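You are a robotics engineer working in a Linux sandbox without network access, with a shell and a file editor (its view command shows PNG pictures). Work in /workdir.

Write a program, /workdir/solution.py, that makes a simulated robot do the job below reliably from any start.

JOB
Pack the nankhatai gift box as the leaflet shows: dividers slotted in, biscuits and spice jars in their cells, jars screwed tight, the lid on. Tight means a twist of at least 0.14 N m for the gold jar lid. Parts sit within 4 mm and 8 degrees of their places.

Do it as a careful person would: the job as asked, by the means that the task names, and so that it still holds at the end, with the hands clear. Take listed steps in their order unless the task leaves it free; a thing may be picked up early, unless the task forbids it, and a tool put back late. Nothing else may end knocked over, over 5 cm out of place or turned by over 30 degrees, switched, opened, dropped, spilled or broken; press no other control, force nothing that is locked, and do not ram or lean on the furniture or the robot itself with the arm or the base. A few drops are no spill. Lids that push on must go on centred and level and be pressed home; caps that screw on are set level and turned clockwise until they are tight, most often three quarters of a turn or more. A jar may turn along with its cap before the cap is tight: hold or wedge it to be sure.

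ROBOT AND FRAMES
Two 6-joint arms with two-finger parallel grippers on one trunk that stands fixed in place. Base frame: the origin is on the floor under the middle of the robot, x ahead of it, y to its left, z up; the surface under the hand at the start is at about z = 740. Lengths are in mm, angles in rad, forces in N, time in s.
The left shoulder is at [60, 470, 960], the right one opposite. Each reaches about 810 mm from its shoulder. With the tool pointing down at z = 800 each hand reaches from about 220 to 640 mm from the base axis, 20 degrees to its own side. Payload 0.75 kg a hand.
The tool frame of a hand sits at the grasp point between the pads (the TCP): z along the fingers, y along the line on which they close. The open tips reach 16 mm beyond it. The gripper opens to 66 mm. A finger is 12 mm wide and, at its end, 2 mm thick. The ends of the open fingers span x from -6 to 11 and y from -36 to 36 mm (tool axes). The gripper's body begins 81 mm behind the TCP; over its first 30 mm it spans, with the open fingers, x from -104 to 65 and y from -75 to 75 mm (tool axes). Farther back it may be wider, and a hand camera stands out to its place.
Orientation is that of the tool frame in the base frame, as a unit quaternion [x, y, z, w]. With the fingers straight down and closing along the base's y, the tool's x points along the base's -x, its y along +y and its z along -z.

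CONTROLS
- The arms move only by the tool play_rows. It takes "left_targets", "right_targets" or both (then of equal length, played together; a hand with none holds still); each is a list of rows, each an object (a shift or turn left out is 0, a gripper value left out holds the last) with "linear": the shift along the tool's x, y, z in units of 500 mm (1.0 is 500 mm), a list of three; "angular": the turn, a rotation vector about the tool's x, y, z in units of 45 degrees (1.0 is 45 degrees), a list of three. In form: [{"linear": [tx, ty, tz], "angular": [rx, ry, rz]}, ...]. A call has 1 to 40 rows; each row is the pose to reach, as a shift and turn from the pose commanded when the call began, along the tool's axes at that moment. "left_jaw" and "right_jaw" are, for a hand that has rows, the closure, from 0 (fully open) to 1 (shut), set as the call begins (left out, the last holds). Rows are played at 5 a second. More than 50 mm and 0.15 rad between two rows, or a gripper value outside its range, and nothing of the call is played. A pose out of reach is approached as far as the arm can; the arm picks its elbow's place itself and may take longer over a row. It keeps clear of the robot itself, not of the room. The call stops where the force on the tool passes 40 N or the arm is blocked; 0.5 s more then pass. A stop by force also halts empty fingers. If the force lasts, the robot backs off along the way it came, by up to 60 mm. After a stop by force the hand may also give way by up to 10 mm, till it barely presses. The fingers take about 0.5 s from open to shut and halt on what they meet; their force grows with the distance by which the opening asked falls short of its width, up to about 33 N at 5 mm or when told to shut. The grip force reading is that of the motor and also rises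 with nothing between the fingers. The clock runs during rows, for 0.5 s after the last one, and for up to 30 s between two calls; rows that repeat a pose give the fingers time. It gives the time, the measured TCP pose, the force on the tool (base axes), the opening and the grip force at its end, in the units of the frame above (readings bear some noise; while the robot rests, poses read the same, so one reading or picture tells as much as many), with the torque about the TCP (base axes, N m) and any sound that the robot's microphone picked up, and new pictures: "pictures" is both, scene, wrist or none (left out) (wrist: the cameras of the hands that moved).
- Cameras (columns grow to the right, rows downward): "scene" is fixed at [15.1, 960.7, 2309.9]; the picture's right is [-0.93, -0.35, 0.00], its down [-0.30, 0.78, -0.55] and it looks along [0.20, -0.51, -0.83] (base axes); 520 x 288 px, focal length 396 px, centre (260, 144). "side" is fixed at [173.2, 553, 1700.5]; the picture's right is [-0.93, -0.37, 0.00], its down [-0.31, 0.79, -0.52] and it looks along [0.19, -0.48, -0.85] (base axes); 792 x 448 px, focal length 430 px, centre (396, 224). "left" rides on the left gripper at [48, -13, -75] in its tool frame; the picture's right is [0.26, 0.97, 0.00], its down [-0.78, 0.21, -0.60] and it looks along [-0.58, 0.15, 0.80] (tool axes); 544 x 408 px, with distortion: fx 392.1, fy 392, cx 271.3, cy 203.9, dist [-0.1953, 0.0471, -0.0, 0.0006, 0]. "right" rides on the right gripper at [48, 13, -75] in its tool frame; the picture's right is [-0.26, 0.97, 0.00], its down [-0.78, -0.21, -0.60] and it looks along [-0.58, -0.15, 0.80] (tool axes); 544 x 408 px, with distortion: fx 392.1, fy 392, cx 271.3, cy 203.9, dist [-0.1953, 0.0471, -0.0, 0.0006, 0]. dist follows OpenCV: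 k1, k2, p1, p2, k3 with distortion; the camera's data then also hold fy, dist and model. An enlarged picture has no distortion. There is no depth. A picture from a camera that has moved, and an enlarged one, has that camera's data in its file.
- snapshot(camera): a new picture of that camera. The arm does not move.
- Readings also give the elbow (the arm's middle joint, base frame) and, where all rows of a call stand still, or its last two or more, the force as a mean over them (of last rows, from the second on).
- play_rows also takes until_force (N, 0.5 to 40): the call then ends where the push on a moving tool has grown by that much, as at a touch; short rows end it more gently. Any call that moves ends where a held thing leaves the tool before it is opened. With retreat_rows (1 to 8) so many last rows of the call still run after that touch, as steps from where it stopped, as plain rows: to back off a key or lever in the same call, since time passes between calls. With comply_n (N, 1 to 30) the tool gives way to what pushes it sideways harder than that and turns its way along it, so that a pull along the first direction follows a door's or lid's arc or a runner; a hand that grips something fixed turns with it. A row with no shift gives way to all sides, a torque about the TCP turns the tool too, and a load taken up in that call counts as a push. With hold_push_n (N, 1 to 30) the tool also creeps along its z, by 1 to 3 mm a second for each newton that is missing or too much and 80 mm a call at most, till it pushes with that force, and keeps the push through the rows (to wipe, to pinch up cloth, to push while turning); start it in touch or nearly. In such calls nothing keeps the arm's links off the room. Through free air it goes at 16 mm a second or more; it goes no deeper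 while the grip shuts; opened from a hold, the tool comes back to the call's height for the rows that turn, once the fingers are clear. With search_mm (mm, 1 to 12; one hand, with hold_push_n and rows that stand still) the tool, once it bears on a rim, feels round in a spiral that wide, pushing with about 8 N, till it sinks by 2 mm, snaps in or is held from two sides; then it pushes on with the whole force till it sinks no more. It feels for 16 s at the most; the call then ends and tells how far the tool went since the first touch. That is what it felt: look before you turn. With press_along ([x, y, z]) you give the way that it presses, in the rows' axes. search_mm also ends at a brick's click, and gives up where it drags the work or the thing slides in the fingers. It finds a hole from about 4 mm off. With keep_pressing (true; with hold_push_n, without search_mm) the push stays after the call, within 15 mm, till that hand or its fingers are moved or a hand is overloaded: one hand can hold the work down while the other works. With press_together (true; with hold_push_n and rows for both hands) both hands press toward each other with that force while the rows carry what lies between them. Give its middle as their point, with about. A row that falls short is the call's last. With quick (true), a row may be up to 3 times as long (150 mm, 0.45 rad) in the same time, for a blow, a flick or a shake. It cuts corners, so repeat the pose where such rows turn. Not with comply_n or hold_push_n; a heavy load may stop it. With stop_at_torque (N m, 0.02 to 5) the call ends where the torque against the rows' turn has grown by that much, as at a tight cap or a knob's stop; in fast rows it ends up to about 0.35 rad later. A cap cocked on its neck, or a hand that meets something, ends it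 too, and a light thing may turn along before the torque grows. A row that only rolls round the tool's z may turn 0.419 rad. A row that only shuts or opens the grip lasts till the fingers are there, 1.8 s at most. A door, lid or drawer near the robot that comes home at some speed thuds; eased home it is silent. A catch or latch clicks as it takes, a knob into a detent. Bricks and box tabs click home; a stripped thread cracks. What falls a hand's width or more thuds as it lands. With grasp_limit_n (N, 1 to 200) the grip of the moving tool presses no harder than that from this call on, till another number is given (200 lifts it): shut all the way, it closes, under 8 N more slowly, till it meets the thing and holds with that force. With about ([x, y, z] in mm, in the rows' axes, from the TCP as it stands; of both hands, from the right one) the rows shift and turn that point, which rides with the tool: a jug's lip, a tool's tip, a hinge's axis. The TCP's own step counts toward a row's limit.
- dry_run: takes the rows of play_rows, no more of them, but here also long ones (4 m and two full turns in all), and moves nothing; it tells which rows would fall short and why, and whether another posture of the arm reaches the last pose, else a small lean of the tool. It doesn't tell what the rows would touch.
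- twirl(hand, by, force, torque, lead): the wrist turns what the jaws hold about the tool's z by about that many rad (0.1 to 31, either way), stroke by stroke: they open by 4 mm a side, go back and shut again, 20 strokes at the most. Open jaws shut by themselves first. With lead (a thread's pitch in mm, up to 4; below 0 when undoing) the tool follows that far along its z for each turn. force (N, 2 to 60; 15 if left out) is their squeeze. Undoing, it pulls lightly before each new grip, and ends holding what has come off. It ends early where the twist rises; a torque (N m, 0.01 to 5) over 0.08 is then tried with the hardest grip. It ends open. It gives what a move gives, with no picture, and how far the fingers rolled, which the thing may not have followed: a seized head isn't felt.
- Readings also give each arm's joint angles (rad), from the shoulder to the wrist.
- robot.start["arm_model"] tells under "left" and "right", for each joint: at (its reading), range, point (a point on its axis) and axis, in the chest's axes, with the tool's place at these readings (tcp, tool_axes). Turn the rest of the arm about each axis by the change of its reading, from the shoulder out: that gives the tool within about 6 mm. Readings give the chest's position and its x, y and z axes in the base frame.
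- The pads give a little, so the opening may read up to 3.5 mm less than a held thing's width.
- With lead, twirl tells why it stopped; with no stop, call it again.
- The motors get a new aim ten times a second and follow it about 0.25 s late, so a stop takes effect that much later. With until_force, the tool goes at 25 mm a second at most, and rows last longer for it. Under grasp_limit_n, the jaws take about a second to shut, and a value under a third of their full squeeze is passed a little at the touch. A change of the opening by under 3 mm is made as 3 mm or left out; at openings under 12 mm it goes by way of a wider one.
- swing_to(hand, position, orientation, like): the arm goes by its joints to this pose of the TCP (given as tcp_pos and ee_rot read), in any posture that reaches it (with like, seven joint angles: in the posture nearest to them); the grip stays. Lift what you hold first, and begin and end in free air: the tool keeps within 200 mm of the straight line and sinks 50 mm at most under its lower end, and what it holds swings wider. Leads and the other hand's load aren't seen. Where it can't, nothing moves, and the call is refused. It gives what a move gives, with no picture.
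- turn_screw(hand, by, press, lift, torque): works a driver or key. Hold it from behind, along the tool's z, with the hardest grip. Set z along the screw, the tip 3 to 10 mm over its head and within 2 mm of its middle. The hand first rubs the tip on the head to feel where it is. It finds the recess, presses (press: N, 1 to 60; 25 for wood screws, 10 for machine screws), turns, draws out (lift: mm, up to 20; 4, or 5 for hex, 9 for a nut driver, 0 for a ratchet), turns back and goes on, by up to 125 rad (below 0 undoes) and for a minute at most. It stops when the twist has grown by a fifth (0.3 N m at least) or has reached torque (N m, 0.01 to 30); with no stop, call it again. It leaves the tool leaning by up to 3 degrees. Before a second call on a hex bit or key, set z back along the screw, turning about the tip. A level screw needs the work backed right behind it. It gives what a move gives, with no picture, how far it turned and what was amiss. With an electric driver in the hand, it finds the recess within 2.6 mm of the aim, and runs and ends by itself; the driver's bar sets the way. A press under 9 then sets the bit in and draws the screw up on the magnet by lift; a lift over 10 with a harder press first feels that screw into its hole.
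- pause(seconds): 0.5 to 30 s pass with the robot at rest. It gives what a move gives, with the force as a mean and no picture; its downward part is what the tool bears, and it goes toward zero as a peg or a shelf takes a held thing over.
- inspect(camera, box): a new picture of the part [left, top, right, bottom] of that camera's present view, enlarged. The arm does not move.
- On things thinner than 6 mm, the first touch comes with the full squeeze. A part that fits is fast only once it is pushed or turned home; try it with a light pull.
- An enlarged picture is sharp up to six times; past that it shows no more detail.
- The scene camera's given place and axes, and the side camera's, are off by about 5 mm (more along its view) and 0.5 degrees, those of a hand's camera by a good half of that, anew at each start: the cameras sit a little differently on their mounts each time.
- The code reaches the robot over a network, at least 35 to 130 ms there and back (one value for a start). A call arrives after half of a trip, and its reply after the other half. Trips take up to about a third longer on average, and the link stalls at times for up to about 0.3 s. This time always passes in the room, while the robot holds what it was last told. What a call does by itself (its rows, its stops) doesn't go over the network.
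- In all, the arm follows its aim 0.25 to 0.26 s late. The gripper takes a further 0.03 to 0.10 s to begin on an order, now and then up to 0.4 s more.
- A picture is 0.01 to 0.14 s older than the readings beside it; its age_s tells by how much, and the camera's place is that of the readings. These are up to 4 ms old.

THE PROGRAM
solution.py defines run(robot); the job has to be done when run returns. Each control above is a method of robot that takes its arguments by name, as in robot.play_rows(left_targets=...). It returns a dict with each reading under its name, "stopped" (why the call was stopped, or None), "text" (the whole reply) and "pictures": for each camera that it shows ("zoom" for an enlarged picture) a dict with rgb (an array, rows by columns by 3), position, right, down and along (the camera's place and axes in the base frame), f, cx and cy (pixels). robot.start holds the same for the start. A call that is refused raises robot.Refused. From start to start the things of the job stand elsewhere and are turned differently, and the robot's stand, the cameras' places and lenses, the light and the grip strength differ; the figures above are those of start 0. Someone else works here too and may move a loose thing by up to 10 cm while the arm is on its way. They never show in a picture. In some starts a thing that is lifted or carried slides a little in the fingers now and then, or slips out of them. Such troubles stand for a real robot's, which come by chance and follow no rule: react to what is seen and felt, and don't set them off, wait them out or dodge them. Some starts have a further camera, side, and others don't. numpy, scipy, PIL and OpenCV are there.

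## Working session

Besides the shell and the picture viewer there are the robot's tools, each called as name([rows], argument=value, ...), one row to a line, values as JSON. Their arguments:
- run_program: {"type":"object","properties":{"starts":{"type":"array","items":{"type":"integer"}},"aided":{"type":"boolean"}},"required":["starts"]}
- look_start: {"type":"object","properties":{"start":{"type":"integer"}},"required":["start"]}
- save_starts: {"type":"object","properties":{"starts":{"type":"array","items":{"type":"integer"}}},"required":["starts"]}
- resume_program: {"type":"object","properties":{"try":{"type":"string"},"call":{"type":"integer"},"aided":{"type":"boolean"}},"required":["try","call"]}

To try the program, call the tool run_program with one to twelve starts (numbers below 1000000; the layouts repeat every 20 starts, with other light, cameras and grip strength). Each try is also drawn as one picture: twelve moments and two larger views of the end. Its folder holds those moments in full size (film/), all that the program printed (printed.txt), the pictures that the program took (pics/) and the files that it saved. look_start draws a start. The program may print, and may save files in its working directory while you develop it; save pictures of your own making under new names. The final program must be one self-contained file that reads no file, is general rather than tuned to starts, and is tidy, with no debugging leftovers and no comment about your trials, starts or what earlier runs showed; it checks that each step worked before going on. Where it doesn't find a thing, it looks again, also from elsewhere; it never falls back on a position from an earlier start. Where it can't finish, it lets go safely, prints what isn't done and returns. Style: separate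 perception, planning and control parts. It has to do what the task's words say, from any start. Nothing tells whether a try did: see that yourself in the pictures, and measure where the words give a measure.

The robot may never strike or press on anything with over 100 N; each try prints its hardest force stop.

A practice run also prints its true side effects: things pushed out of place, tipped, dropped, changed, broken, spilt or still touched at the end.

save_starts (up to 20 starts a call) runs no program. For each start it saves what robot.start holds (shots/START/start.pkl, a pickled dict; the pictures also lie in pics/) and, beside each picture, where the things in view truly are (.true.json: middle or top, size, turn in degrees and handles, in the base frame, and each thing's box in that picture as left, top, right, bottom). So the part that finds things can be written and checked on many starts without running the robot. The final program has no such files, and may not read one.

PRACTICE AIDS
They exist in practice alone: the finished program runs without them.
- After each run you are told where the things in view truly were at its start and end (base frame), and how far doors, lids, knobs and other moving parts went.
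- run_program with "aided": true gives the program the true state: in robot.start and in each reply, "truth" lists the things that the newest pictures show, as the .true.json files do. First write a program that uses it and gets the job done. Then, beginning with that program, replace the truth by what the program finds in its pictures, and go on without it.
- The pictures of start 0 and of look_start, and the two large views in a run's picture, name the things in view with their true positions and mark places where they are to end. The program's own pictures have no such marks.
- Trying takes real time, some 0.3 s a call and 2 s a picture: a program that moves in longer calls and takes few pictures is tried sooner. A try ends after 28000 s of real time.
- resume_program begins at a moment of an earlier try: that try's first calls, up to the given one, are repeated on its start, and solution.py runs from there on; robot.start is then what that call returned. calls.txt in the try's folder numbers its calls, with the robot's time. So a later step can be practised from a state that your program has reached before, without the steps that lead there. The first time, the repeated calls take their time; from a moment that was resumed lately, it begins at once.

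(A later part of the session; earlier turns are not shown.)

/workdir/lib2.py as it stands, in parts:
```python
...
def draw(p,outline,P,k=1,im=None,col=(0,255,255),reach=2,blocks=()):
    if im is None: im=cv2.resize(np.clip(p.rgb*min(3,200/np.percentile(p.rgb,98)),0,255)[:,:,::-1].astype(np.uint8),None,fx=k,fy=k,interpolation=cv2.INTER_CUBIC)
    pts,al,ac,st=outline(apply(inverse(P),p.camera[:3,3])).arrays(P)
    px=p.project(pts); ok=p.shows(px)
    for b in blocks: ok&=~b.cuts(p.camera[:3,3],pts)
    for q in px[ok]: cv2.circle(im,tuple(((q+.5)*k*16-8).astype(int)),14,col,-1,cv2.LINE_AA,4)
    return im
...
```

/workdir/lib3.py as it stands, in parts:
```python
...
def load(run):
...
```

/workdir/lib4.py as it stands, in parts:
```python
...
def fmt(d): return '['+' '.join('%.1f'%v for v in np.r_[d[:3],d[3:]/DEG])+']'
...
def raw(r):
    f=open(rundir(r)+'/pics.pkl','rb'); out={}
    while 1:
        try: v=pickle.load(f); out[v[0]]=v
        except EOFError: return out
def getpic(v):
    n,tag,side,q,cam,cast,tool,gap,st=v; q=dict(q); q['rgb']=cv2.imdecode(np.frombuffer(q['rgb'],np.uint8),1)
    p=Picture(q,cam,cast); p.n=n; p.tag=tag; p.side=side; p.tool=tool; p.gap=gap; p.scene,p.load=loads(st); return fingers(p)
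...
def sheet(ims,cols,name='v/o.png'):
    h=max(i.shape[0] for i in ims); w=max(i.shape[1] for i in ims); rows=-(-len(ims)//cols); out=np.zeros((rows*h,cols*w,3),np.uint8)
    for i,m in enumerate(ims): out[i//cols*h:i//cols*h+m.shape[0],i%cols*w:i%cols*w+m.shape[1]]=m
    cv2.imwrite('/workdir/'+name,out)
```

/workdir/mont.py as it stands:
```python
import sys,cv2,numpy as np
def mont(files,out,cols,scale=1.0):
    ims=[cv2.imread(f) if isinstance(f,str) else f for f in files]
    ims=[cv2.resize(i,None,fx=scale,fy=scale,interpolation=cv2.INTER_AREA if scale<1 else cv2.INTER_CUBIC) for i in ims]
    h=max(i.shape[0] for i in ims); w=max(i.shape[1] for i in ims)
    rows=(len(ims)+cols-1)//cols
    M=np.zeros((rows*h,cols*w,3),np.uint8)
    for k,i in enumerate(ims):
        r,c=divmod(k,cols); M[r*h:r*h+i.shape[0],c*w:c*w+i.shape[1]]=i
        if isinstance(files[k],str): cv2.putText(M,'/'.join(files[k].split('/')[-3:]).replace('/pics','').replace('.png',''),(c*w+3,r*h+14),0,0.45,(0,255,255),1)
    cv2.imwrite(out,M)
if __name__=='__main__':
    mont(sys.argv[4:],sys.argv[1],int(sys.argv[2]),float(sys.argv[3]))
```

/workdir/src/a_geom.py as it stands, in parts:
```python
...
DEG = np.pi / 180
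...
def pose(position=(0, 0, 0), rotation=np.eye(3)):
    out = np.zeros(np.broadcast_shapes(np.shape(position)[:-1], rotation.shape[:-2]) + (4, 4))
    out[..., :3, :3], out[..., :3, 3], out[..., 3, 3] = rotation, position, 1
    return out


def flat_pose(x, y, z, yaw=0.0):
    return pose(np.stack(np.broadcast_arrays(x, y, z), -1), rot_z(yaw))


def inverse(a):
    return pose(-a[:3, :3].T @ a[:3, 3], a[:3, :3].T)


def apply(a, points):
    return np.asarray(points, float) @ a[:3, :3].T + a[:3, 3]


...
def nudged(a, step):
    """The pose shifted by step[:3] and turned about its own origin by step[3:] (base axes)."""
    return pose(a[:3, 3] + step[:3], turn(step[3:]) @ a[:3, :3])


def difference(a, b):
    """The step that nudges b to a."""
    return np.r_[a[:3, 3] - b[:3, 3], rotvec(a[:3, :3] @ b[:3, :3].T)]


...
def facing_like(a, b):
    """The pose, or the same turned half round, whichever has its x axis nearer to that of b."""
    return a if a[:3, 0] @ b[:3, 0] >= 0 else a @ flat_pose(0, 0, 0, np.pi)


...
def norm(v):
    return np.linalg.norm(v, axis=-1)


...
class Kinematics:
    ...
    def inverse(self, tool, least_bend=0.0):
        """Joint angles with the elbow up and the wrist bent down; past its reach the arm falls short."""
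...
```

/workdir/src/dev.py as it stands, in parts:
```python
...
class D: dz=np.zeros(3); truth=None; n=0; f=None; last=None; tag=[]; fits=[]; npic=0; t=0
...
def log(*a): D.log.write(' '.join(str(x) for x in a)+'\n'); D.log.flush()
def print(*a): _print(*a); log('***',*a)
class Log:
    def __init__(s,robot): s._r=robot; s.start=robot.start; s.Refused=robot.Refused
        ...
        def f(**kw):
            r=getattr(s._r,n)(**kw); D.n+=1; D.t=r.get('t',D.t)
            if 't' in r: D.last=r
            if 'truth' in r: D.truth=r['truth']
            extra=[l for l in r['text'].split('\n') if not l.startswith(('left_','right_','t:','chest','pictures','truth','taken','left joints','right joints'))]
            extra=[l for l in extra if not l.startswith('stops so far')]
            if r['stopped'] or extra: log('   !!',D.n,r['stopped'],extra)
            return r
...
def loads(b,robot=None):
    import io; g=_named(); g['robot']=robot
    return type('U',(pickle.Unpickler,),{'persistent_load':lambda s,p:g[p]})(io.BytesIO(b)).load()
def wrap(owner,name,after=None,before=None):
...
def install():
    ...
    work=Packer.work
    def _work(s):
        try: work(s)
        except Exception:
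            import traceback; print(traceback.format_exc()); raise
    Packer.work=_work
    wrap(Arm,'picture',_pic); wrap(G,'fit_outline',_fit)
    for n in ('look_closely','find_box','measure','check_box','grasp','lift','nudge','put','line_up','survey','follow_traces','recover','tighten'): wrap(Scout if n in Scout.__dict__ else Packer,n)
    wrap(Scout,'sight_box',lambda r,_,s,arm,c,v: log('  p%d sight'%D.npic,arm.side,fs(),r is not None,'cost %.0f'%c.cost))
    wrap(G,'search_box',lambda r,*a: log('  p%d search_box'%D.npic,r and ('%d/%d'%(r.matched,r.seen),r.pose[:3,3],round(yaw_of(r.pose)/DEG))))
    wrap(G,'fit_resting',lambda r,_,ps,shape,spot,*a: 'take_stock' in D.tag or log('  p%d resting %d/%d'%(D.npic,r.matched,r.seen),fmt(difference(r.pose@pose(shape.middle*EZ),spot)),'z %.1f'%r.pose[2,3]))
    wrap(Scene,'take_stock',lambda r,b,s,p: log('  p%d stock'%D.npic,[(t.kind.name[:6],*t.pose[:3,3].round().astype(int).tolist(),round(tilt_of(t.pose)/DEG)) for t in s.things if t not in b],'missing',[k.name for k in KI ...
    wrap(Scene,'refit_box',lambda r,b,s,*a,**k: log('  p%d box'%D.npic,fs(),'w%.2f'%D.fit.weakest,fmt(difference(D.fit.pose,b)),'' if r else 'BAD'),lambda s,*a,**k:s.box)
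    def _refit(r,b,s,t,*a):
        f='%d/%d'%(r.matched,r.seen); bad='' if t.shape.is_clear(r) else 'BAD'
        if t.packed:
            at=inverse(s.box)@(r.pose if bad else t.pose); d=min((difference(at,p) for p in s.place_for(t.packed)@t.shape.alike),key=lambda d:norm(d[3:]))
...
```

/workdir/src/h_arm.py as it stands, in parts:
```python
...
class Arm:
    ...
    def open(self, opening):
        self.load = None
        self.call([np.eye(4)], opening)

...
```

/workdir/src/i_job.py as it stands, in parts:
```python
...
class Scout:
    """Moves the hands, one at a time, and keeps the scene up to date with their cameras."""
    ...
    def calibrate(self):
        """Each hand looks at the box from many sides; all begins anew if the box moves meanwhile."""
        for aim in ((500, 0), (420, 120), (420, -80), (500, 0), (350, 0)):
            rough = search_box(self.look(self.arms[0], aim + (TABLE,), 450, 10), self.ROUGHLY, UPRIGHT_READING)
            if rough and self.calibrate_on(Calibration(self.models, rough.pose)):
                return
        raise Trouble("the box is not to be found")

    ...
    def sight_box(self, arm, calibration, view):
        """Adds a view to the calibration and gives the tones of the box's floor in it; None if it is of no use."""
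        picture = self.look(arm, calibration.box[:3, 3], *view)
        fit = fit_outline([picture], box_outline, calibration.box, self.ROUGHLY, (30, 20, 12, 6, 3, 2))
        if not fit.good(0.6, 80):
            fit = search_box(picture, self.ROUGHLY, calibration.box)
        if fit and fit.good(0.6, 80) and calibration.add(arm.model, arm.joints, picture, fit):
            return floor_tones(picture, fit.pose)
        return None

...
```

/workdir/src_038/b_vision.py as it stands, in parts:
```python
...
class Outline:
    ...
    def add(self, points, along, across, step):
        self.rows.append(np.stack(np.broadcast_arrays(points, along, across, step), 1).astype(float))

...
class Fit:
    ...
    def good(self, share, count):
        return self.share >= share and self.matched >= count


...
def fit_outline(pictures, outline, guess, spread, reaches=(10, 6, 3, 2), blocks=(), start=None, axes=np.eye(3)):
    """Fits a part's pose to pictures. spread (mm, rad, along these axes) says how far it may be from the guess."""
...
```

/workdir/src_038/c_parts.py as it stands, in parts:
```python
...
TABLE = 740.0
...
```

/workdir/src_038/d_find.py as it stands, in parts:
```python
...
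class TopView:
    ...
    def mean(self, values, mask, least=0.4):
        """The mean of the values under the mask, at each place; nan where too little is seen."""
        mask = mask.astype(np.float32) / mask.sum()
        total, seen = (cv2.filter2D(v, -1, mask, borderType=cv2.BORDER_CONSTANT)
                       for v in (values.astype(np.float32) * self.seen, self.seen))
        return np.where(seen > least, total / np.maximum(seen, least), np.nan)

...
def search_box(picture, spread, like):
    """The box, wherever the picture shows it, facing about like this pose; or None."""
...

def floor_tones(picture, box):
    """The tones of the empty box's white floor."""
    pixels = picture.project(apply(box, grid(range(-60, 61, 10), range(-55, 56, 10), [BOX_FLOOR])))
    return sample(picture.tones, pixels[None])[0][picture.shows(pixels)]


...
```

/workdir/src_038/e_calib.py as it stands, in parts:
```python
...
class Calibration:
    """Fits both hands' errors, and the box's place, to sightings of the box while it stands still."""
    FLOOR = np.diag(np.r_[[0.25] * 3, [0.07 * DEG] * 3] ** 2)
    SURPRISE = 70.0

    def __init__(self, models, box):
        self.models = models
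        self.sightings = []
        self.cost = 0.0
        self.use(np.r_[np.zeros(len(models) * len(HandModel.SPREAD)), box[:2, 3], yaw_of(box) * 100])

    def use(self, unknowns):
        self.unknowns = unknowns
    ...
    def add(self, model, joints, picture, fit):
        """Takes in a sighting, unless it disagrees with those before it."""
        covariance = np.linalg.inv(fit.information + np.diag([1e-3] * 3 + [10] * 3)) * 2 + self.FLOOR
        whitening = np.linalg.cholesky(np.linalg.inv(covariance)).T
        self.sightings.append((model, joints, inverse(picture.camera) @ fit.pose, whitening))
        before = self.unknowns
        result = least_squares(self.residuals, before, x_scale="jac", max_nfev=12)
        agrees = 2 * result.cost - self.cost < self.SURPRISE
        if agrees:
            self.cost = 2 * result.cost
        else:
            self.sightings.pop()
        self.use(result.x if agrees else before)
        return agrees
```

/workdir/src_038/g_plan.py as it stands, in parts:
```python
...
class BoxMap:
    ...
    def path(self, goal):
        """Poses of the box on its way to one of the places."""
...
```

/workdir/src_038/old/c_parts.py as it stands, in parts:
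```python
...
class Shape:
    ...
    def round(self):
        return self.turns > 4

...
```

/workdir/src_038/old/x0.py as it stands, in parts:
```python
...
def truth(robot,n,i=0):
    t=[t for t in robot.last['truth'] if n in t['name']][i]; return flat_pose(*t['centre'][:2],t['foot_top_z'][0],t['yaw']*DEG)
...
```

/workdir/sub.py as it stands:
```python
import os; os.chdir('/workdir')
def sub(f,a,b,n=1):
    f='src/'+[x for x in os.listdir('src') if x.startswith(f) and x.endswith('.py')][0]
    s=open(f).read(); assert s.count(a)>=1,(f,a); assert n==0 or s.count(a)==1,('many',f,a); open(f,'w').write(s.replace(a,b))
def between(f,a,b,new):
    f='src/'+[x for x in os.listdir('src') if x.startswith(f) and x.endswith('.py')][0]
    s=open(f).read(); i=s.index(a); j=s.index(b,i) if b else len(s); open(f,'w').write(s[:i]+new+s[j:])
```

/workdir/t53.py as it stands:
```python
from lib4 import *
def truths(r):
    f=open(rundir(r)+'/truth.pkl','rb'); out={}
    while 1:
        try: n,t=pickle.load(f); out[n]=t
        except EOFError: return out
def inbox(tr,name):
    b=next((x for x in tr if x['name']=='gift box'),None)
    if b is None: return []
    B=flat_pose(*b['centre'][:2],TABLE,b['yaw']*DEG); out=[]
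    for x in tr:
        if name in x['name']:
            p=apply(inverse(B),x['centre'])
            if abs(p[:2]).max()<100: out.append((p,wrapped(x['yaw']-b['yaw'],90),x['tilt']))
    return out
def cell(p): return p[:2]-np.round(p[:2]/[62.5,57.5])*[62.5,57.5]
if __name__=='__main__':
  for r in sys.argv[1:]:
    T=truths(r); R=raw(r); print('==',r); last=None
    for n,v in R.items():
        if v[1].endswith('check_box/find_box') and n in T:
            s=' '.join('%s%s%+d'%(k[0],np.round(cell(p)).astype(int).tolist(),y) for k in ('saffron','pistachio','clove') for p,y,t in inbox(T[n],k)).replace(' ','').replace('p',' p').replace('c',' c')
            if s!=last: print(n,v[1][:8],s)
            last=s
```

```bash
cd /workdir; cat > t66.py <<'EOF'
from lib4 import *
r=sys.argv[1]; R=raw(r); ims=[]; box=flat_pose(452,110,TABLE,-11*DEG)
for n in map(int,sys.argv[2:]):
    p=getpic(R[n]); f=fit_outline([p],box_outline,box,Scout.ROUGHLY,(30,20,12,6,3,2))
    if not f.good(.6,80): f=search_box(p,Scout.ROUGHLY,box)
    print(n,f.matched,f.seen,fmt(difference(f.pose,box)))
    im=draw(p,box_outline,f.pose,1.5,col=(255,255,0)); cv2.putText(im,str(n),(5,20),0,.7,(0,255,255),2); ims.append(im)
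sheet(ims,2)
EOF
python3 t66.py 039_start151 12 13 14 15; grep -h sight runs/039_start15[05678]/dev.txt runs/039_start14*/dev.txt | awk '{printf "%s:%s%s ", $4,$7,($5=="False"?"!":"")} NR%21==0{print ""}'
```

```text
12 354 370 [-1.9 -8.8 -7.0 -2.6 -0.3 2.4]
13 259 273 [-2.3 1.4 -4.0 -2.4 -0.6 -1.4]
14 165 254 [6.6 -3.1 0.2 -0.0 0.1 2.4]
15 302 361 [12.1 7.4 -2.5 -2.4 -1.3 -0.7]
321/351:0 262/272:1 245/257:3 358/379:8 326/363:10 238/242:11 263/288:12 275/278:13 366/406:14 321/354:15 336/353:16 169/273:16! 222/247:20 329/389:22 257/287:23 255/271:23 265/276:27 220/220:29 318/375:32 324/347:45 268/282:46 
327/336:1 242/303:2 226/247:7 349/379:9 275/287:11 216/216:14 287/304:17 270/275:17 360/380:18 353/406:21 362/379:23 295/306:25 226/245:29 336/373:30 349/392:32 242/258:34 349/408:36 238/245:40 354/406:42 296/349:58 250/280:60 
309/320:1 250/264:3 236/246:5 331/374:7 265/289:17 218/219:19 263/272:21 262/264:23 296/342:33 347/406:35 356/373:36 263/271:37 233/245:39 337/376:44 313/331:45 269/276:46 341/375:48 239/241:48 348/408:52 315/344:54 251/255:57 
319/336:2 267/272:3 243/255:6 340/382:8 294/321:13 231/235:16 222/244:18 261/268:22 333/378:28 332/362:28 317/352:29 180/276:29! 223/234:31 337/389:31 261/288:32 264/274:33 267/275:37 216/216:40 298/369:42 337/356:45 262/265:47 
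317/339:2 219/268:3 230/248:6 329/384:8 270/282:15 215/221:35 273/289:43 256/265:48 308/318:65 311/374:71 299/335:83 246/270:85 221/235:86 277/367:89 266/388:96 249/264:97 300/350:110 227/245:113 321/393:122 204/314:166 228/258:167 
340/355:1 255/265:3 248/267:5 344/371:6 319/345:13 216/217:14 307/321:15 264/267:17 329/369:18 322/381:19 301/315:24 258/266:25 232/245:26 336/377:29 267/278:31 257/264:33 285/320:39 217/217:41 335/401:43 317/331:52 258/263:53 
333/343:1 242/304:5 227/245:8 348/382:12 266/279:17 208/209:20 269/283:26 262/269:27 339/355:31 339/399:38 340/352:46 264/272:51 252/269:57 324/374:62 274/329:67 252/258:72 310/329:82 226/229:83 301/330:92 327/402:100 239/260:102 
```

View /workdir/v/o.png

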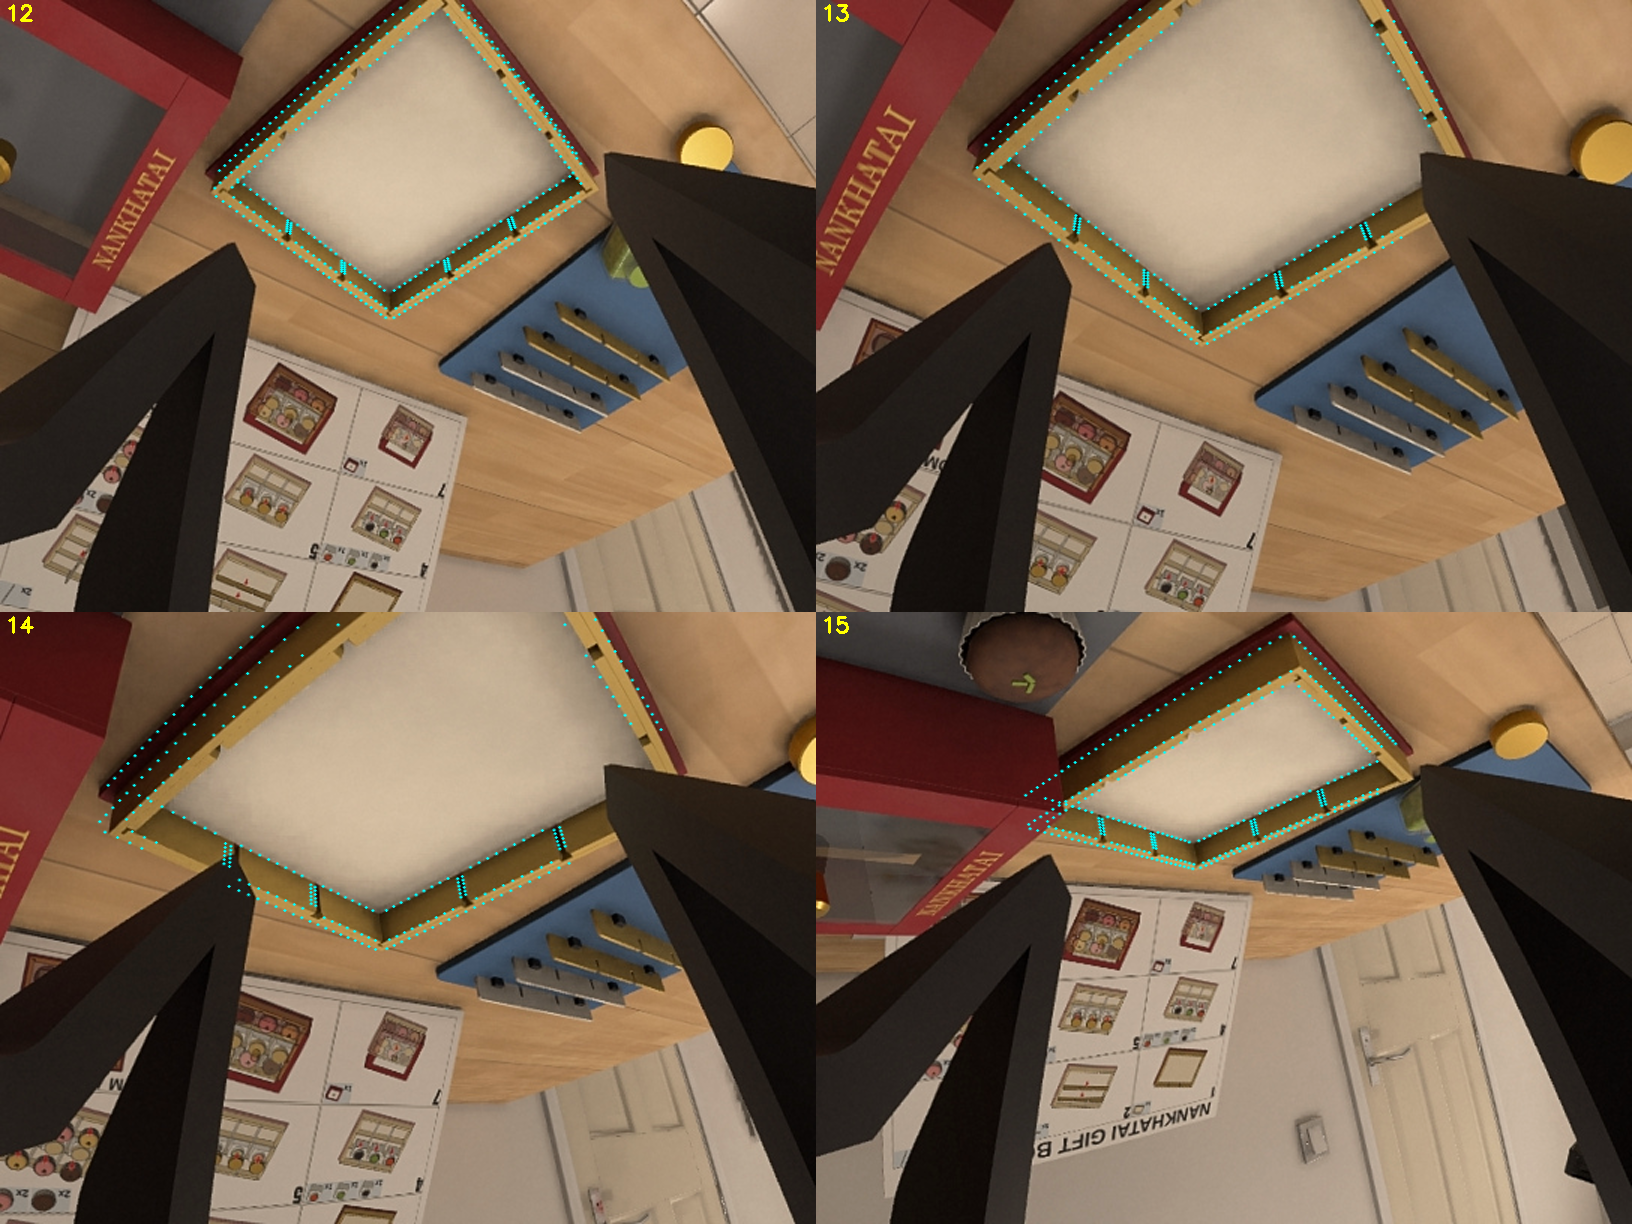

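```bash
cd /workdir; cat > t67.py <<'EOF'
from t53 import *
from multiprocessing import Pool
S=Scout.ROUGHLY
def old(p,g):
    f=fit_outline([p],box_outline,g,S,(30,20,12,6,3,2))
    return f if f.good(.6,80) else search_box(p,S,g)
def new(p,g):
    f=fit_outline([p],box_outline,g,S,(30,20,12,6,3,2))
    if not f.good(.6,80): f=search_box(p,S,g)
    if f is None: return f
    for _ in range(2):
        if f.share>0.9: break
        steps=np.vstack([np.diag([7,7,12,0.04,0.04,0.04])*s for s in (1,-1)])
        fs=[fit_outline([p],box_outline,nudged(f.pose,np.r_[f.pose[:3,:3]@s[:3],s[3:]]),S,(14,8,5,3,2)) for s in steps]
        b=max(fs,key=lambda f:f.merit)
        if b.merit<1.03*f.merit: break
        f=b
    return f
def one(r):
    R=raw(r); T=truths(r); rng=np.random.default_rng(1); out=[]
    ns=[n for n,v in R.items() if v[1]=='sight_box'][:21]
    for n in ns:
        if n not in T: continue
        b=next((x for x in T[n] if x['name']=='gift box'),None)
        if b is None: continue
        B=flat_pose(*b['centre'][:2],TABLE,b['yaw']*DEG); p=getpic(R[n])
        first=R[n][2]!=R[n-1][2] or n==2
        if not first and rng.random()<.6: continue
        res=[]
        for k in range(6 if first else 2):
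            g=nudged(B,rng.normal(size=6)*np.array([5,5,3,.02,.02,.02]))
            t=time.time(); a=old(p,g); t1=time.time(); c=new(p,g); res.append((a.matched if a else 0,c.matched if c else 0,c.seen if c else 0,time.time()-t1))
        out.append((r,n,res))
    return out
if __name__=='__main__':
    import os
    rs=[os.path.basename(d) for d in sorted(glob.glob('/workdir/runs/03[89]_*'))]
    A=sum(Pool(2).map(one,rs),[]); no=nn=N=0
    for r,n,res in A:
        res=np.array(res); best=res[:,:2].max(); o=(res[:,0]<.9*best).sum(); w=(res[:,1]<.9*best).sum(); no+=o; nn+=w; N+=len(res)
        if w or best<.75*res[:,2].max(): print(r,n,res[:,:3].astype(int).tolist())
    print(N,'old bad',no,'new bad',nn,'time',np.mean([x[3] for a in A for x in a[2]]))
EOF
python3 t67.py
```

```text
038_start138 16 [[247, 247, 351], [248, 248, 351]]
039_start158 16 [[263, 263, 388], [263, 263, 388]]
498 old bad 7 new bad 0 time 0.2317314435200519
```

```bash
cd /workdir; cat > e.py <<'EOF'
from sub import *
sub('d_','''def floor_tones(picture, box):''','''def fit_box(picture, spread, guess):
    """The empty box near a rough guess, or None. A wall may catch on a wrong edge, so starts from around are tried."""
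    fit = fit_outline([picture], box_outline, guess, spread, (30, 20, 12, 6, 3, 2))
    if not fit.good(0.6, 80):
        fit = search_box(picture, spread, guess)
    steps = np.kron([[1], [-1]], np.diag([7, 7, 12, 0.04, 0.04, 0.04]))
    for _ in range(2):
        if fit and fit.share < 0.9:
            others = [fit_outline([picture], box_outline, fit.pose @ nudged(np.eye(4), step), spread, (14, 8, 5, 3, 2))
                      for step in steps]
            fit = max([fit] + others, key=lambda candidate: candidate.merit)
    return fit if fit and fit.good(0.6, 80) else None


def floor_tones(picture, box):''')
between('i_','''        fit = fit_outline([picture], box_outline, calibration.box''','            return floor_tones','''        fit = fit_box(picture, self.ROUGHLY, calibration.box)
        if fit and calibration.add(arm.model, arm.joints, picture, fit):
''')
sub('i_','''        for aim in ((500, 0), (420, 120), (420, -80), (500, 0), (350, 0)):''','''        for attempt, aim in enumerate(((500, 0), (420, 120), (420, -80), (500, 0), (350, 0)), 1):''')
sub('i_','Calibration(self.models, rough.pose)','Calibration(self.models, rough.pose, 70 * attempt)')
sub('e_','''    SURPRISE = 70.0
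''','')
sub('e_','''    def __init__(self, models, box):
        self.models = models
''','''    def __init__(self, models, box, surprise):
        self.models = models
        self.surprise = surprise    # by how much one sighting may raise the cost
''')
sub('e_','self.SURPRISE','self.surprise')
sub('dev',"wrap(Scout,'sight_box',lambda r,_,s,arm,c,v: log('  p%d sight'%D.npic,arm.side,fs(),","wrap(G,'fit_box',lambda r,*a: setattr(D,'fit',r or D.fit))\n    wrap(Scout,'sight_box',lambda r,_,s,arm,c,v: log('  p%d sight'%D.npic,arm.side,fs(),")
EOF
python3 e.py; grep -n -B22 -A30 "The long divider isn" runs/039_start141/dev.txt | cut -c1-150
```

```text
54-  p49 resting 106/111 [0.9 -0.3 -0.1 -0.1 -0.0 -0.1] z 748.5
55-  p50 refit long divider 40/41 [-0.4 0.0 0.3 0.1 0.1 -0.0] 
56-     move c126 [0.5 -1.4 0.7 -0.3 -0.2 -0.3] e1.25 tilt 6 gap 19.9
57-     move c127 [1.7 0.2 0.9 -0.2 -0.1 0.0] e1.25 tilt 6 gap 19.9
58-     shut c128 1.4 [0.0 0.3 -0.4 0.1 -0.1 0.2]
59-     move c129 [-1.7 2.5 -5.7 0.4 0.7 0.1] e1.24 tilt 6 gap 1.4
60-  p51 held 22/28 20/26 20/26 20/26 [-0.0 0.1 -0.1 0.1 0.0 0.2] 
61-  p51 box 136/140 w0.70 [-0.3 -1.1 0.3 0.2 -0.2 0.1] 
62-     move c132 [1.7 -0.0 0.9 -0.4 -0.1 0.2] e1.01 tilt 6 gap 1.4
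63-     move c133 [0.9 1.9 -1.6 0.4 0.1 0.1] e1.00 tilt 6 gap 1.4
64-     move c134 [0.2 -0.3 0.6 0.1 -0.0 -0.2] e1.00 tilt 6 gap 1.4
65-     move c135 [0.3 -1.6 2.9 -0.6 0.2 -0.1] e1.01 tilt 6 gap 1.4
66-     move c136 [0.2 -1.6 5.7 -0.5 0.3 -0.1] e1.01 tilt 6 gap 1.4
67-     press 8 [-0.0 -1.3 5.5 -0.2 0.1 -0.2] [1.0, -2.3, 14.3]
68-     press 8 [-0.0 -0.5 5.4 -0.1 0.1 -0.2] [1.0, 0.7, 15.7]
69-  lower 5.4 [-0.2 -0.5 5.4 -0.1 0.1 -0.2]
70-  p52 box 354/458 w0.76 [-0.0 -0.3 0.1 -0.0 -0.0 -0.1] 
71-    p52 in box long divider 61/96 [1.6 1.0 4.8 -0.0 -3.1 0.8] moved [ 0.9 -1.4]  OFF
72-  p53 box 269/397 w0.62 [0.3 0.2 0.4 -0.0 -0.2 0.1] 
73-    p53 in box long divider 90/100 [1.8 0.9 7.4 -0.0 -4.3 0.7] moved [-0.1 -0.2]  OFF
74-  p54 box 276/415 w0.63 [-0.6 -0.2 0.3 -0.1 -0.1 -0.1] 
75-    p54 in box long divider 70/94 [1.8 0.9 8.1 -0.0 -5.0 0.7] moved [-0.  -0.1]  OFF
76:*** The long divider isn't in its place.
77-STEP 0 long divider in its place call 147 t 283 real 561
78-  locate right long divider [350.4 -62.3 754.4]
79-  p55 resting 89/99 [-0.2 -0.0 -0.3 -0.0 0.0 2.3] z 754.1
80-  p56 box 101/101 w0.86 [0.5 0.1 0.3 0.0 -0.0 0.0] 
81-  p56 refit long divider 19/27 [-1.1 0.2 -0.1 -0.0 -0.3 -2.4] 
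82-     move c153 [1.0 0.4 1.5 0.3 -0.3 0.4] e1.38 tilt 0 gap 13.8
83-     move c154 [-0.9 1.4 1.3 0.2 -0.3 -0.0] e1.39 tilt 0 gap 13.8
84-     shut c155 1.5 [0.1 -0.2 -0.7 0.1 0.2 -0.2]
85-     move c156 [-1.7 -1.7 -5.3 -0.7 0.8 -0.3] e1.38 tilt 0 gap 1.5
86-  p57 held 16/23 15/21 15/21 15/21 [-0.0 -0.3 -0.1 -0.0 0.0 -0.1] 
87-  p57 box 117/120 w0.83 [-1.8 -0.3 0.2 0.0 -0.1 0.2] 
88-     move c159 [0.6 1.0 0.8 0.2 -0.1 -0.1] e1.38 tilt 0 gap 1.5
89-     move c160 [0.1 0.3 0.0 0.0 -0.1 0.2] e1.38 tilt 0 gap 1.5
90-     move c161 [-0.4 -0.7 -0.3 -0.0 0.1 0.1] e1.39 tilt 0 gap 1.5
91-     move c162 [0.1 -0.0 2.0 0.1 -0.1 0.0] e1.39 tilt 0 gap 1.5
92-     press 8 [-0.0 -0.2 0.5 0.1 0.0 0.0] [1.7, 1.4, 15.2]
93-     press 8 [-0.0 -0.3 0.4 0.1 0.0 0.1] [1.2, 2.0, 17.9]
94-  lower 0.4 [-0.0 -0.3 0.4 0.1 0.0 0.1]
95-  p58 box 381/472 w0.78 [-0.9 -0.4 0.4 -0.0 -0.0 -0.1] 
96-    p58 in box long divider 71/93 [-0.0 -0.1 0.0 0.0 0.1 0.0] moved [-0.   0.4]  
97-STEP 3 short divider in its place call 169 t 353 real 669
98-  locate left short divider [566.5 178.7 749.1]
99-  p59 resting 96/100 [1.1 0.4 -0.5 0.0 -0.0 -0.1] z 748.6
100-  p60 refit short divider 43/43 [0.2 -0.0 0.4 0.0 0.1 0.1] 
101-     move c175 [0.6 -1.0 -0.4 -0.1 -0.1 -0.3] e0.81 tilt 6 gap 20.1
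102-     move c176 [0.2 -0.7 0.9 -0.1 -0.1 -0.3] e0.82 tilt 6 gap 20.1
103-     shut c177 1.5 [-0.0 0.1 -0.2 -0.1 0.1 0.3]
104-     move c178 [-1.3 1.6 -3.1 0.2 0.2 0.3] e0.83 tilt 6 gap 1.5
105-  p61 held 19/21 21/22 21/22 21/22 [-0.0 0.1 -0.0 0.0 0.0 0.1] 
106-  p61 box 185/213 w0.77 [0.6 0.6 0.2 0.0 -0.1 -0.0] 
```

```bash
cd /workdir; cat > ev.py <<'EOF'
"""ev.py RUN... : end errors from the last logged truth;  ev.py - : from pasted 'truly, at the end' lines"""
import re,sys,pickle,numpy as np
def judge(items,label):
    b=next(x for x in items if x[0]=='gift box'); a=np.radians(b[2]); R=np.array([[np.cos(a),np.sin(a)],[-np.sin(a),np.cos(a)]])
    s=next(x for x in items if 'saffron' in x[0]); flip=-1 if (R@(s[1][:2]-b[1][:2]))[0]>0 else 1
    P={'long':[(0,28.75),(0,-28.75)],'short':[(31.25,0),(-31.25,0)],'saffron':[(-62.5,0)],'pistachio':[(0,0)],'clove':[(62.5,0)],'cocoa':[(-62.5,57.5),(62.5,-57.5)],'rose':[(0,57.5),(0,-57.5)],'cardamom':[(62.5,57.5),(-62.5,-57.5)],'box lid':[(0,0)],'jar lid':[(-62.5,0),(0,0),(62.5,0)]}
    Z={'long':756.5,'short':756.5,'saffron':768,'pistachio':768,'clove':768,'cocoa':762,'rose':762,'cardamom':762,'box lid':784,'jar lid':787}
    out=[];worst=(0,'');wy=0
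    for n,c,y in items:
        k=next((k for k in P if k in n),None)
        if k is None: continue
        p=flip*R@(c[:2]-b[1][:2]); d=min(np.linalg.norm(p-q) for q in P[k]); dz=c[2]-Z[k]; e=np.hypot(d,dz)
        per=180 if k in('long','short') else 90; dy=(y-b[2]-90*(k=='short')+per/2)%per-per/2 if k in('long','short','saffron','pistachio','clove','box lid') else 0
        if k=='box lid': dy=(y-b[2]+90)%180-90
        worst=max(worst,(e,k)); wy=max(wy,abs(dy))
        if e>2.9 or abs(dy)>4: out.append('%s %.1f/%+.0f/%+.0f'%(k,d,dz,dy))
    print(label,'n',len(items),'worst %.1f %s, turn %.0f'%(*worst,wy),out)
if sys.argv[1]=='-':
    for i,l in enumerate(sys.stdin):
        it=[(m[0].strip(),np.array(eval(m[1])),float(m[2])) for m in re.findall(r'([a-z ]+) middle (\[[^\]]*\]), turned (-?[\d.]+)',l)]
        if it: judge(it,i)
else:
    for r in sys.argv[1:]:
        f=open(r+'/truth.pkl','rb')
        while 1:
            try: n,t=pickle.load(f)
            except EOFError: break
        try: judge([(x['name'],np.array(x['centre'],float),x['yaw']) for x in t],r)
        except StopIteration: print(r,'no box')
EOF
python3 ev.py runs/039_* runs/038_start12[346] runs/038_start13[68]
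```

```text
runs/039_start141 n 16 worst 2.9 cocoa, turn 1 ['cocoa 2.9/+0/+0']
runs/039_start147 n 16 worst 2.8 cardamom, turn 1 []
runs/039_start150 n 16 worst 2.7 cardamom, turn 1 []
runs/039_start151 n 16 worst 459.8 saffron, turn 79 ['long 262.7/+2/-79', 'long 269.1/+2/-79', 'short 305.9/+2/+11', 'short 318.4/+2/+11', 'saffron 459.8/-6/+4', 'pistachio 197.6/+2/+39', 'clove 395.7/+2/+11', 'cardamom 308.2/+2/+0', 'rose 194.4/+2/+0', 'cocoa 397.9/-6/+0', 'cocoa 162.6/+2/+0', 'rose 396.4/-6/+0', 'cardamom 229.2/+2/+0', 'box lid 254.6/+2/+9', 'jar lid 363.2/-33/+0']
runs/039_start155 n 16 worst 2.5 rose, turn 1 []
runs/039_start156 n 16 worst 1.8 rose, turn 0 []
runs/039_start157 n 16 worst 3.8 cocoa, turn 1 ['cocoa 3.8/+0/+0']
runs/039_start158 n 16 worst 2.2 cardamom, turn 1 []
runs/038_start123 n 16 worst 2.2 cardamom, turn 1 []
runs/038_start124 n 16 worst 2.5 cardamom, turn 1 []
runs/038_start136 n 16 worst 2.9 cocoa, turn 2 []
runs/038_start138 n 16 worst 2.8 pistachio, turn 1 []
```

```bash
cd /workdir; cat > t68.py <<'EOF'
from t53 import *
for r in sys.argv[1:]:
    T=truths(r); R=raw(r); print('==',r); last=None
    for n,v in R.items():
        if (v[1].endswith('check_box/find_box') or n==max(R)) and n in T:
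            b=next((x for x in T[n] if x['name']=='gift box'),None)
            if b is None: continue
            sc,_=loads(v[8]); B=facing_like(flat_pose(*b['centre'][:2],TABLE,b['yaw']*DEG),sc.box); out={}
            for x in T[n]:
                if 'biscuit' in x['name']:
                    p=apply(inverse(B),x['centre'])
                    if abs(p[:2]).max()<100: out[tuple(np.round(p[:2]/[62.5,57.5]).astype(int))]=cell(p)
            if out: print(n,v[1][:9].ljust(9),' '.join('%4.1f,%4.1f |'%tuple(out[k]) if k in out else '          |' for k in [(i,j) for j in (1,-1) for i in (-1,0,1)]))
EOF
python3 t68.py 039_start157 039_start141 039_start147 039_start150 039_start155
```

```text
== 039_start157
106 do/check_           |  0.0, 0.5 |           |           |           |           |
110 do/check_ -1.5, 0.6 |  0.0, 0.5 |           |           |           |           |
115 do/check_ -1.5, 0.6 |  0.0, 0.5 |  0.5,-1.6 |           |           |           |
120 do/check_ -2.5,-0.5 | -1.0, 0.5 | -0.5, 0.5 |           |  1.0, 0.5 |           |
126 do/check_ -2.5,-0.5 | -1.0, 0.5 | -0.5, 0.5 |           |  1.0, 0.5 | -1.5, 3.5 |
131 do/check_ -2.5,-0.5 | -1.0, 0.5 | -0.5, 0.5 | -0.5,-0.5 |  1.0, 0.5 | -1.5, 3.5 |
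135 do/locate -2.5,-0.5 | -1.0, 0.5 | -0.5, 0.5 | -0.5,-0.5 |  1.0, 0.5 | -1.5, 3.5 |
== 039_start141
110 do/check_ -1.5, 1.5 |           |           |           |           |           |
114 do/check_ -0.5, 0.5 |  0.0,-0.5 |           |           |           |           |
118 do/check_ -0.5, 0.5 |  0.0,-0.5 |  0.5,-1.5 |           |           |           |
125 do/check_ -0.5, 0.5 |  0.0,-0.5 |  0.5,-1.5 |           |           |           |
129 do/check_ -0.5, 0.5 |  0.0,-0.5 |  0.5,-1.5 |           | -1.0, 0.5 |           |
135 do/check_ -0.5, 0.5 |  0.0,-0.5 |  0.5,-1.5 |           | -1.0, 0.5 | -2.5,-1.5 |
140 do/check_ -1.5, 0.5 |  0.0, 0.5 | -0.5,-0.5 |  1.5, 2.5 | -1.0, 0.5 | -2.5,-1.5 |
146 do/locate -1.5, 0.5 |  0.0,-0.5 | -0.5,-0.5 |  1.5, 1.5 | -1.0, 0.5 | -2.5,-1.5 |
== 039_start147
108 do/check_           |           |           |           |  3.3,-1.7 |           |
112 do/slide_           |           |           |           |  1.7,-1.7 |           |
115 recover/c           |           |           |           |  1.7,-1.7 |           |
119 do/check_           |           | -0.0,-2.5 |           |  2.7,-1.9 |           |
127 do/check_           |  0.4, 2.3 | -0.0,-2.5 |           |  2.7,-1.9 |           |
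136 do/check_ -0.4, 0.3 |  0.4, 2.3 | -0.0,-2.5 |           |  2.7,-1.9 |           |
142 do/slide_ -1.2,-0.5 | -0.4, 2.5 | -1.3,-0.7 |           |  2.3,-1.7 |           |
143 do/slide_ -1.2,-0.5 | -0.4, 2.5 | -1.3,-0.7 |           |  2.3,-1.7 |           |
144 do/slide_ -1.2,-0.5 | -0.4, 2.5 | -1.3,-0.7 |           |  2.3,-1.7 |           |
148 do/slide_ -1.5,-0.6 | -0.0, 1.5 | -1.5,-2.4 |           |  2.0,-1.5 |           |
152 recover/c -1.5,-0.6 | -0.0, 1.5 | -1.5,-2.4 |           |  2.0,-1.5 |           |
160 do/check_ -1.5,-0.6 | -0.0, 1.5 | -1.5,-2.4 |  1.5, 1.4 |  2.0,-1.5 |           |
165 do/check_ -1.5,-0.6 | -0.0, 1.5 | -1.5,-2.4 |  1.5, 1.4 |  2.0,-1.5 |           |
170 do/check_ -1.5, 0.4 | -0.0, 2.5 | -1.5,-1.4 |  1.5, 2.4 |  1.0,-1.5 | -0.5, 1.6 |
177 do/locate -1.5,-0.6 | -0.0, 2.5 | -1.5,-1.4 |  1.5, 2.4 |  2.0,-1.5 |  0.5, 1.6 |
== 039_start150
106 do/check_ -2.2,-1.3 |           |           |           |           |           |
112 do/check_ -1.3,-1.1 |           |           | -0.0,-2.7 |           |           |
118 do/check_ -1.3,-1.1 | -0.3, 1.4 |           | -0.0,-2.7 |           |           |
124 do/check_ -1.3,-1.1 | -0.3, 1.4 |           | -0.0,-2.7 |           |           |
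128 do/check_ -1.3,-1.1 | -0.3, 1.4 |           | -0.0,-2.7 |           |  0.3, 0.8 |
132 do/check_ -1.3,-1.1 | -0.3, 1.4 |           | -0.0,-2.7 |  0.3,-1.4 |  0.3, 0.8 |
136 do/check_ -1.3,-1.1 | -0.3, 1.4 |  1.3, 2.0 | -0.0,-2.7 |  0.3,-1.4 |  0.3, 0.8 |
140 do/locate -1.3,-1.1 | -0.3, 1.4 |  1.3, 2.0 | -0.0,-2.7 |  0.3,-1.4 |  0.3, 0.8 |
== 039_start155
120 do/check_           |           |           |           |           |  2.5,-2.6 |
123 do/slide_           |           |           |           |           |  2.6,-2.4 |
127 do/check_           |           |           |           |  0.0,-1.5 |  2.6,-2.4 |
130 recover/c           |           |           |           |  0.0,-1.5 |  2.6,-2.4 |
135 do/check_           |           |           |           |  0.0,-1.5 | -0.5, 1.6 |
140 do/check_ -1.5, 1.4 |           |           |           |  0.0,-1.5 | -0.5, 1.6 |
144 do/check_ -1.5, 1.4 |  1.0, 0.5 |           |           |  0.0,-1.5 | -0.5, 1.6 |
149 do/check_ -1.5, 1.4 |  1.0, 0.5 |           |  0.5, 0.4 |  0.0,-1.5 | -0.5, 1.6 |
153 do/slide_ -1.5, 1.4 |  1.0, 0.5 |           |  0.5,-0.6 |  0.0,-2.5 | -0.5, 0.6 |
157 do/check_ -1.5, 1.4 |  1.0, 0.5 |  0.5, 0.6 |  0.5,-0.6 |  0.0,-2.5 | -0.5, 0.6 |
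161 do/locate -0.5, 1.4 |  1.0, 0.5 |  0.5, 0.6 |  0.5,-0.6 |  0.0,-2.5 | -0.5, 1.6 |
```

```bash
cd /workdir; sed -n '/STEP 1[3-8]/,$p' runs/039_start157/dev.txt | grep -v "jar\|move c\|resting\|refit\|locate" | grep "STEP\|SLIDE\|lower\|held\|cocoa\|press" | cut -c1-130
```

```text
STEP 14 rose biscuit in its place call 500 t 871 real 1604
  p105 held 35/54 41/63 41/63 41/63 [0.1 -0.2 0.0 -0.0 -0.0 -0.0] 
  lower 5.3 [0.1 -0.3 5.3 -0.0 -0.1 -0.1]
STEP 13 cocoa biscuit in its place call 518 t 898 real 1648
  p109 held 36/54 41/59 41/59 40/59 [-0.4 -0.3 0.1 -0.0 0.0 -0.0] 
  lower 6.6 [0.9 0.1 6.6 0.1 0.1 0.1]
    p110 in box cocoa biscuit 26/84 [-2.4 -0.9 0.0 0.0 -0.0 0.1] moved [1.1 0.6] BAD 
    p111 in box cocoa biscuit 79/96 [-1.1 -0.2 -0.0 -0.0 -0.0 0.1] moved [-0.1 -0. ]  
STEP 15 cardamom biscuit in its place call 539 t 934 real 1704
  p114 held 41/56 43/62 43/61 42/62 [-0.1 -0.1 -0.0 -0.0 0.0 -0.0] 
  lower 5.3 [-0.9 0.2 5.3 -0.0 0.0 0.2]
    p115 in box cocoa biscuit 34/84 [-2.8 -1.2 -0.0 0.0 -0.0 0.1] moved [1.7 1. ]  OFF
    p116 in box cocoa biscuit 80/96 [-0.9 -0.0 -0.0 -0.0 -0.0 0.1] moved [-1.9 -1.2]  
STEP 17 rose biscuit in its place call 563 t 967 real 1760
  p119 held 34/55 29/55 30/55 30/55 [-0.1 -0.2 -0.2 -0.0 -0.0 0.0] 
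  lower 4.2 [-0.7 -0.1 4.2 -0.1 0.1 0.0]
    p120 in box cocoa biscuit 26/80 [-2.5 -0.8 -0.0 -0.0 -0.0 0.1] moved [1.7 0.8] BAD 
    p121 in box cocoa biscuit 77/96 [-1.1 -0.3 -0.1 0.0 -0.0 0.1] moved [0.2 0.2]  
STEP 18 cocoa biscuit in its place call 585 t 1001 real 1813
  p124 held 21/54 28/51 28/49 28/49 [-2.9 -0.4 0.4 -0.1 -5.6 0.0] 
  p125 held 29/48 32/52 30/51 32/52 [0.0 -0.0 -0.0 0.0 -0.0 -0.0] 
  lower 5.4 [-0.0 -0.4 5.4 -0.1 -0.2 0.1]
    p126 in box cocoa biscuit 37/70 [-0.8 0.3 0.0 -0.0 -0.0 0.1] moved [0.5 0.4]  
    p126 in box cocoa biscuit 27/80 [-2.5 -0.7 -0.0 0.0 -0.0 0.1] moved [1.4 0.4] BAD 
    p127 in box cocoa biscuit 78/96 [-1.2 -0.2 -0.1 0.0 -0.0 0.1] moved [ 0.1 -0.1]  
STEP 16 cardamom biscuit in its place call 608 t 1036 real 1872
  p130 held 27/51 30/51 31/52 28/51 [-0.0 -0.3 -0.1 -0.0 -0.0 0.0] 
  lower 6.1 [0.5 -0.6 6.1 -0.1 -0.3 0.1]
    p131 in box cocoa biscuit 34/67 [-1.2 0.6 0.0 -0.0 -0.0 0.1] moved [ 0.4 -0.3]  
    p131 in box cocoa biscuit 34/87 [-2.7 -0.8 -0.1 0.0 -0.0 0.1] moved [1.5 0.6] BAD 
STEP 19 box lid in its place call 630 t 1069 real 1928
  p134 held 83/94 95/96 43/100 28/100 95/96 95/96 [-0.2 -0.2 -0.0 0.0 -0.3 -0.2] 
     press 18 [0.6 -1.3 -0.4 -0.0 -0.1 -0.0] [4.2, 4.6, 27.2]
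     press 18 [0.6 -1.4 -1.3 0.1 -0.2 -0.0] [-4.7, -6.5, 26.5]
  lower -1.3 [0.9 -1.3 -1.3 0.1 -0.2 -0.0]
```

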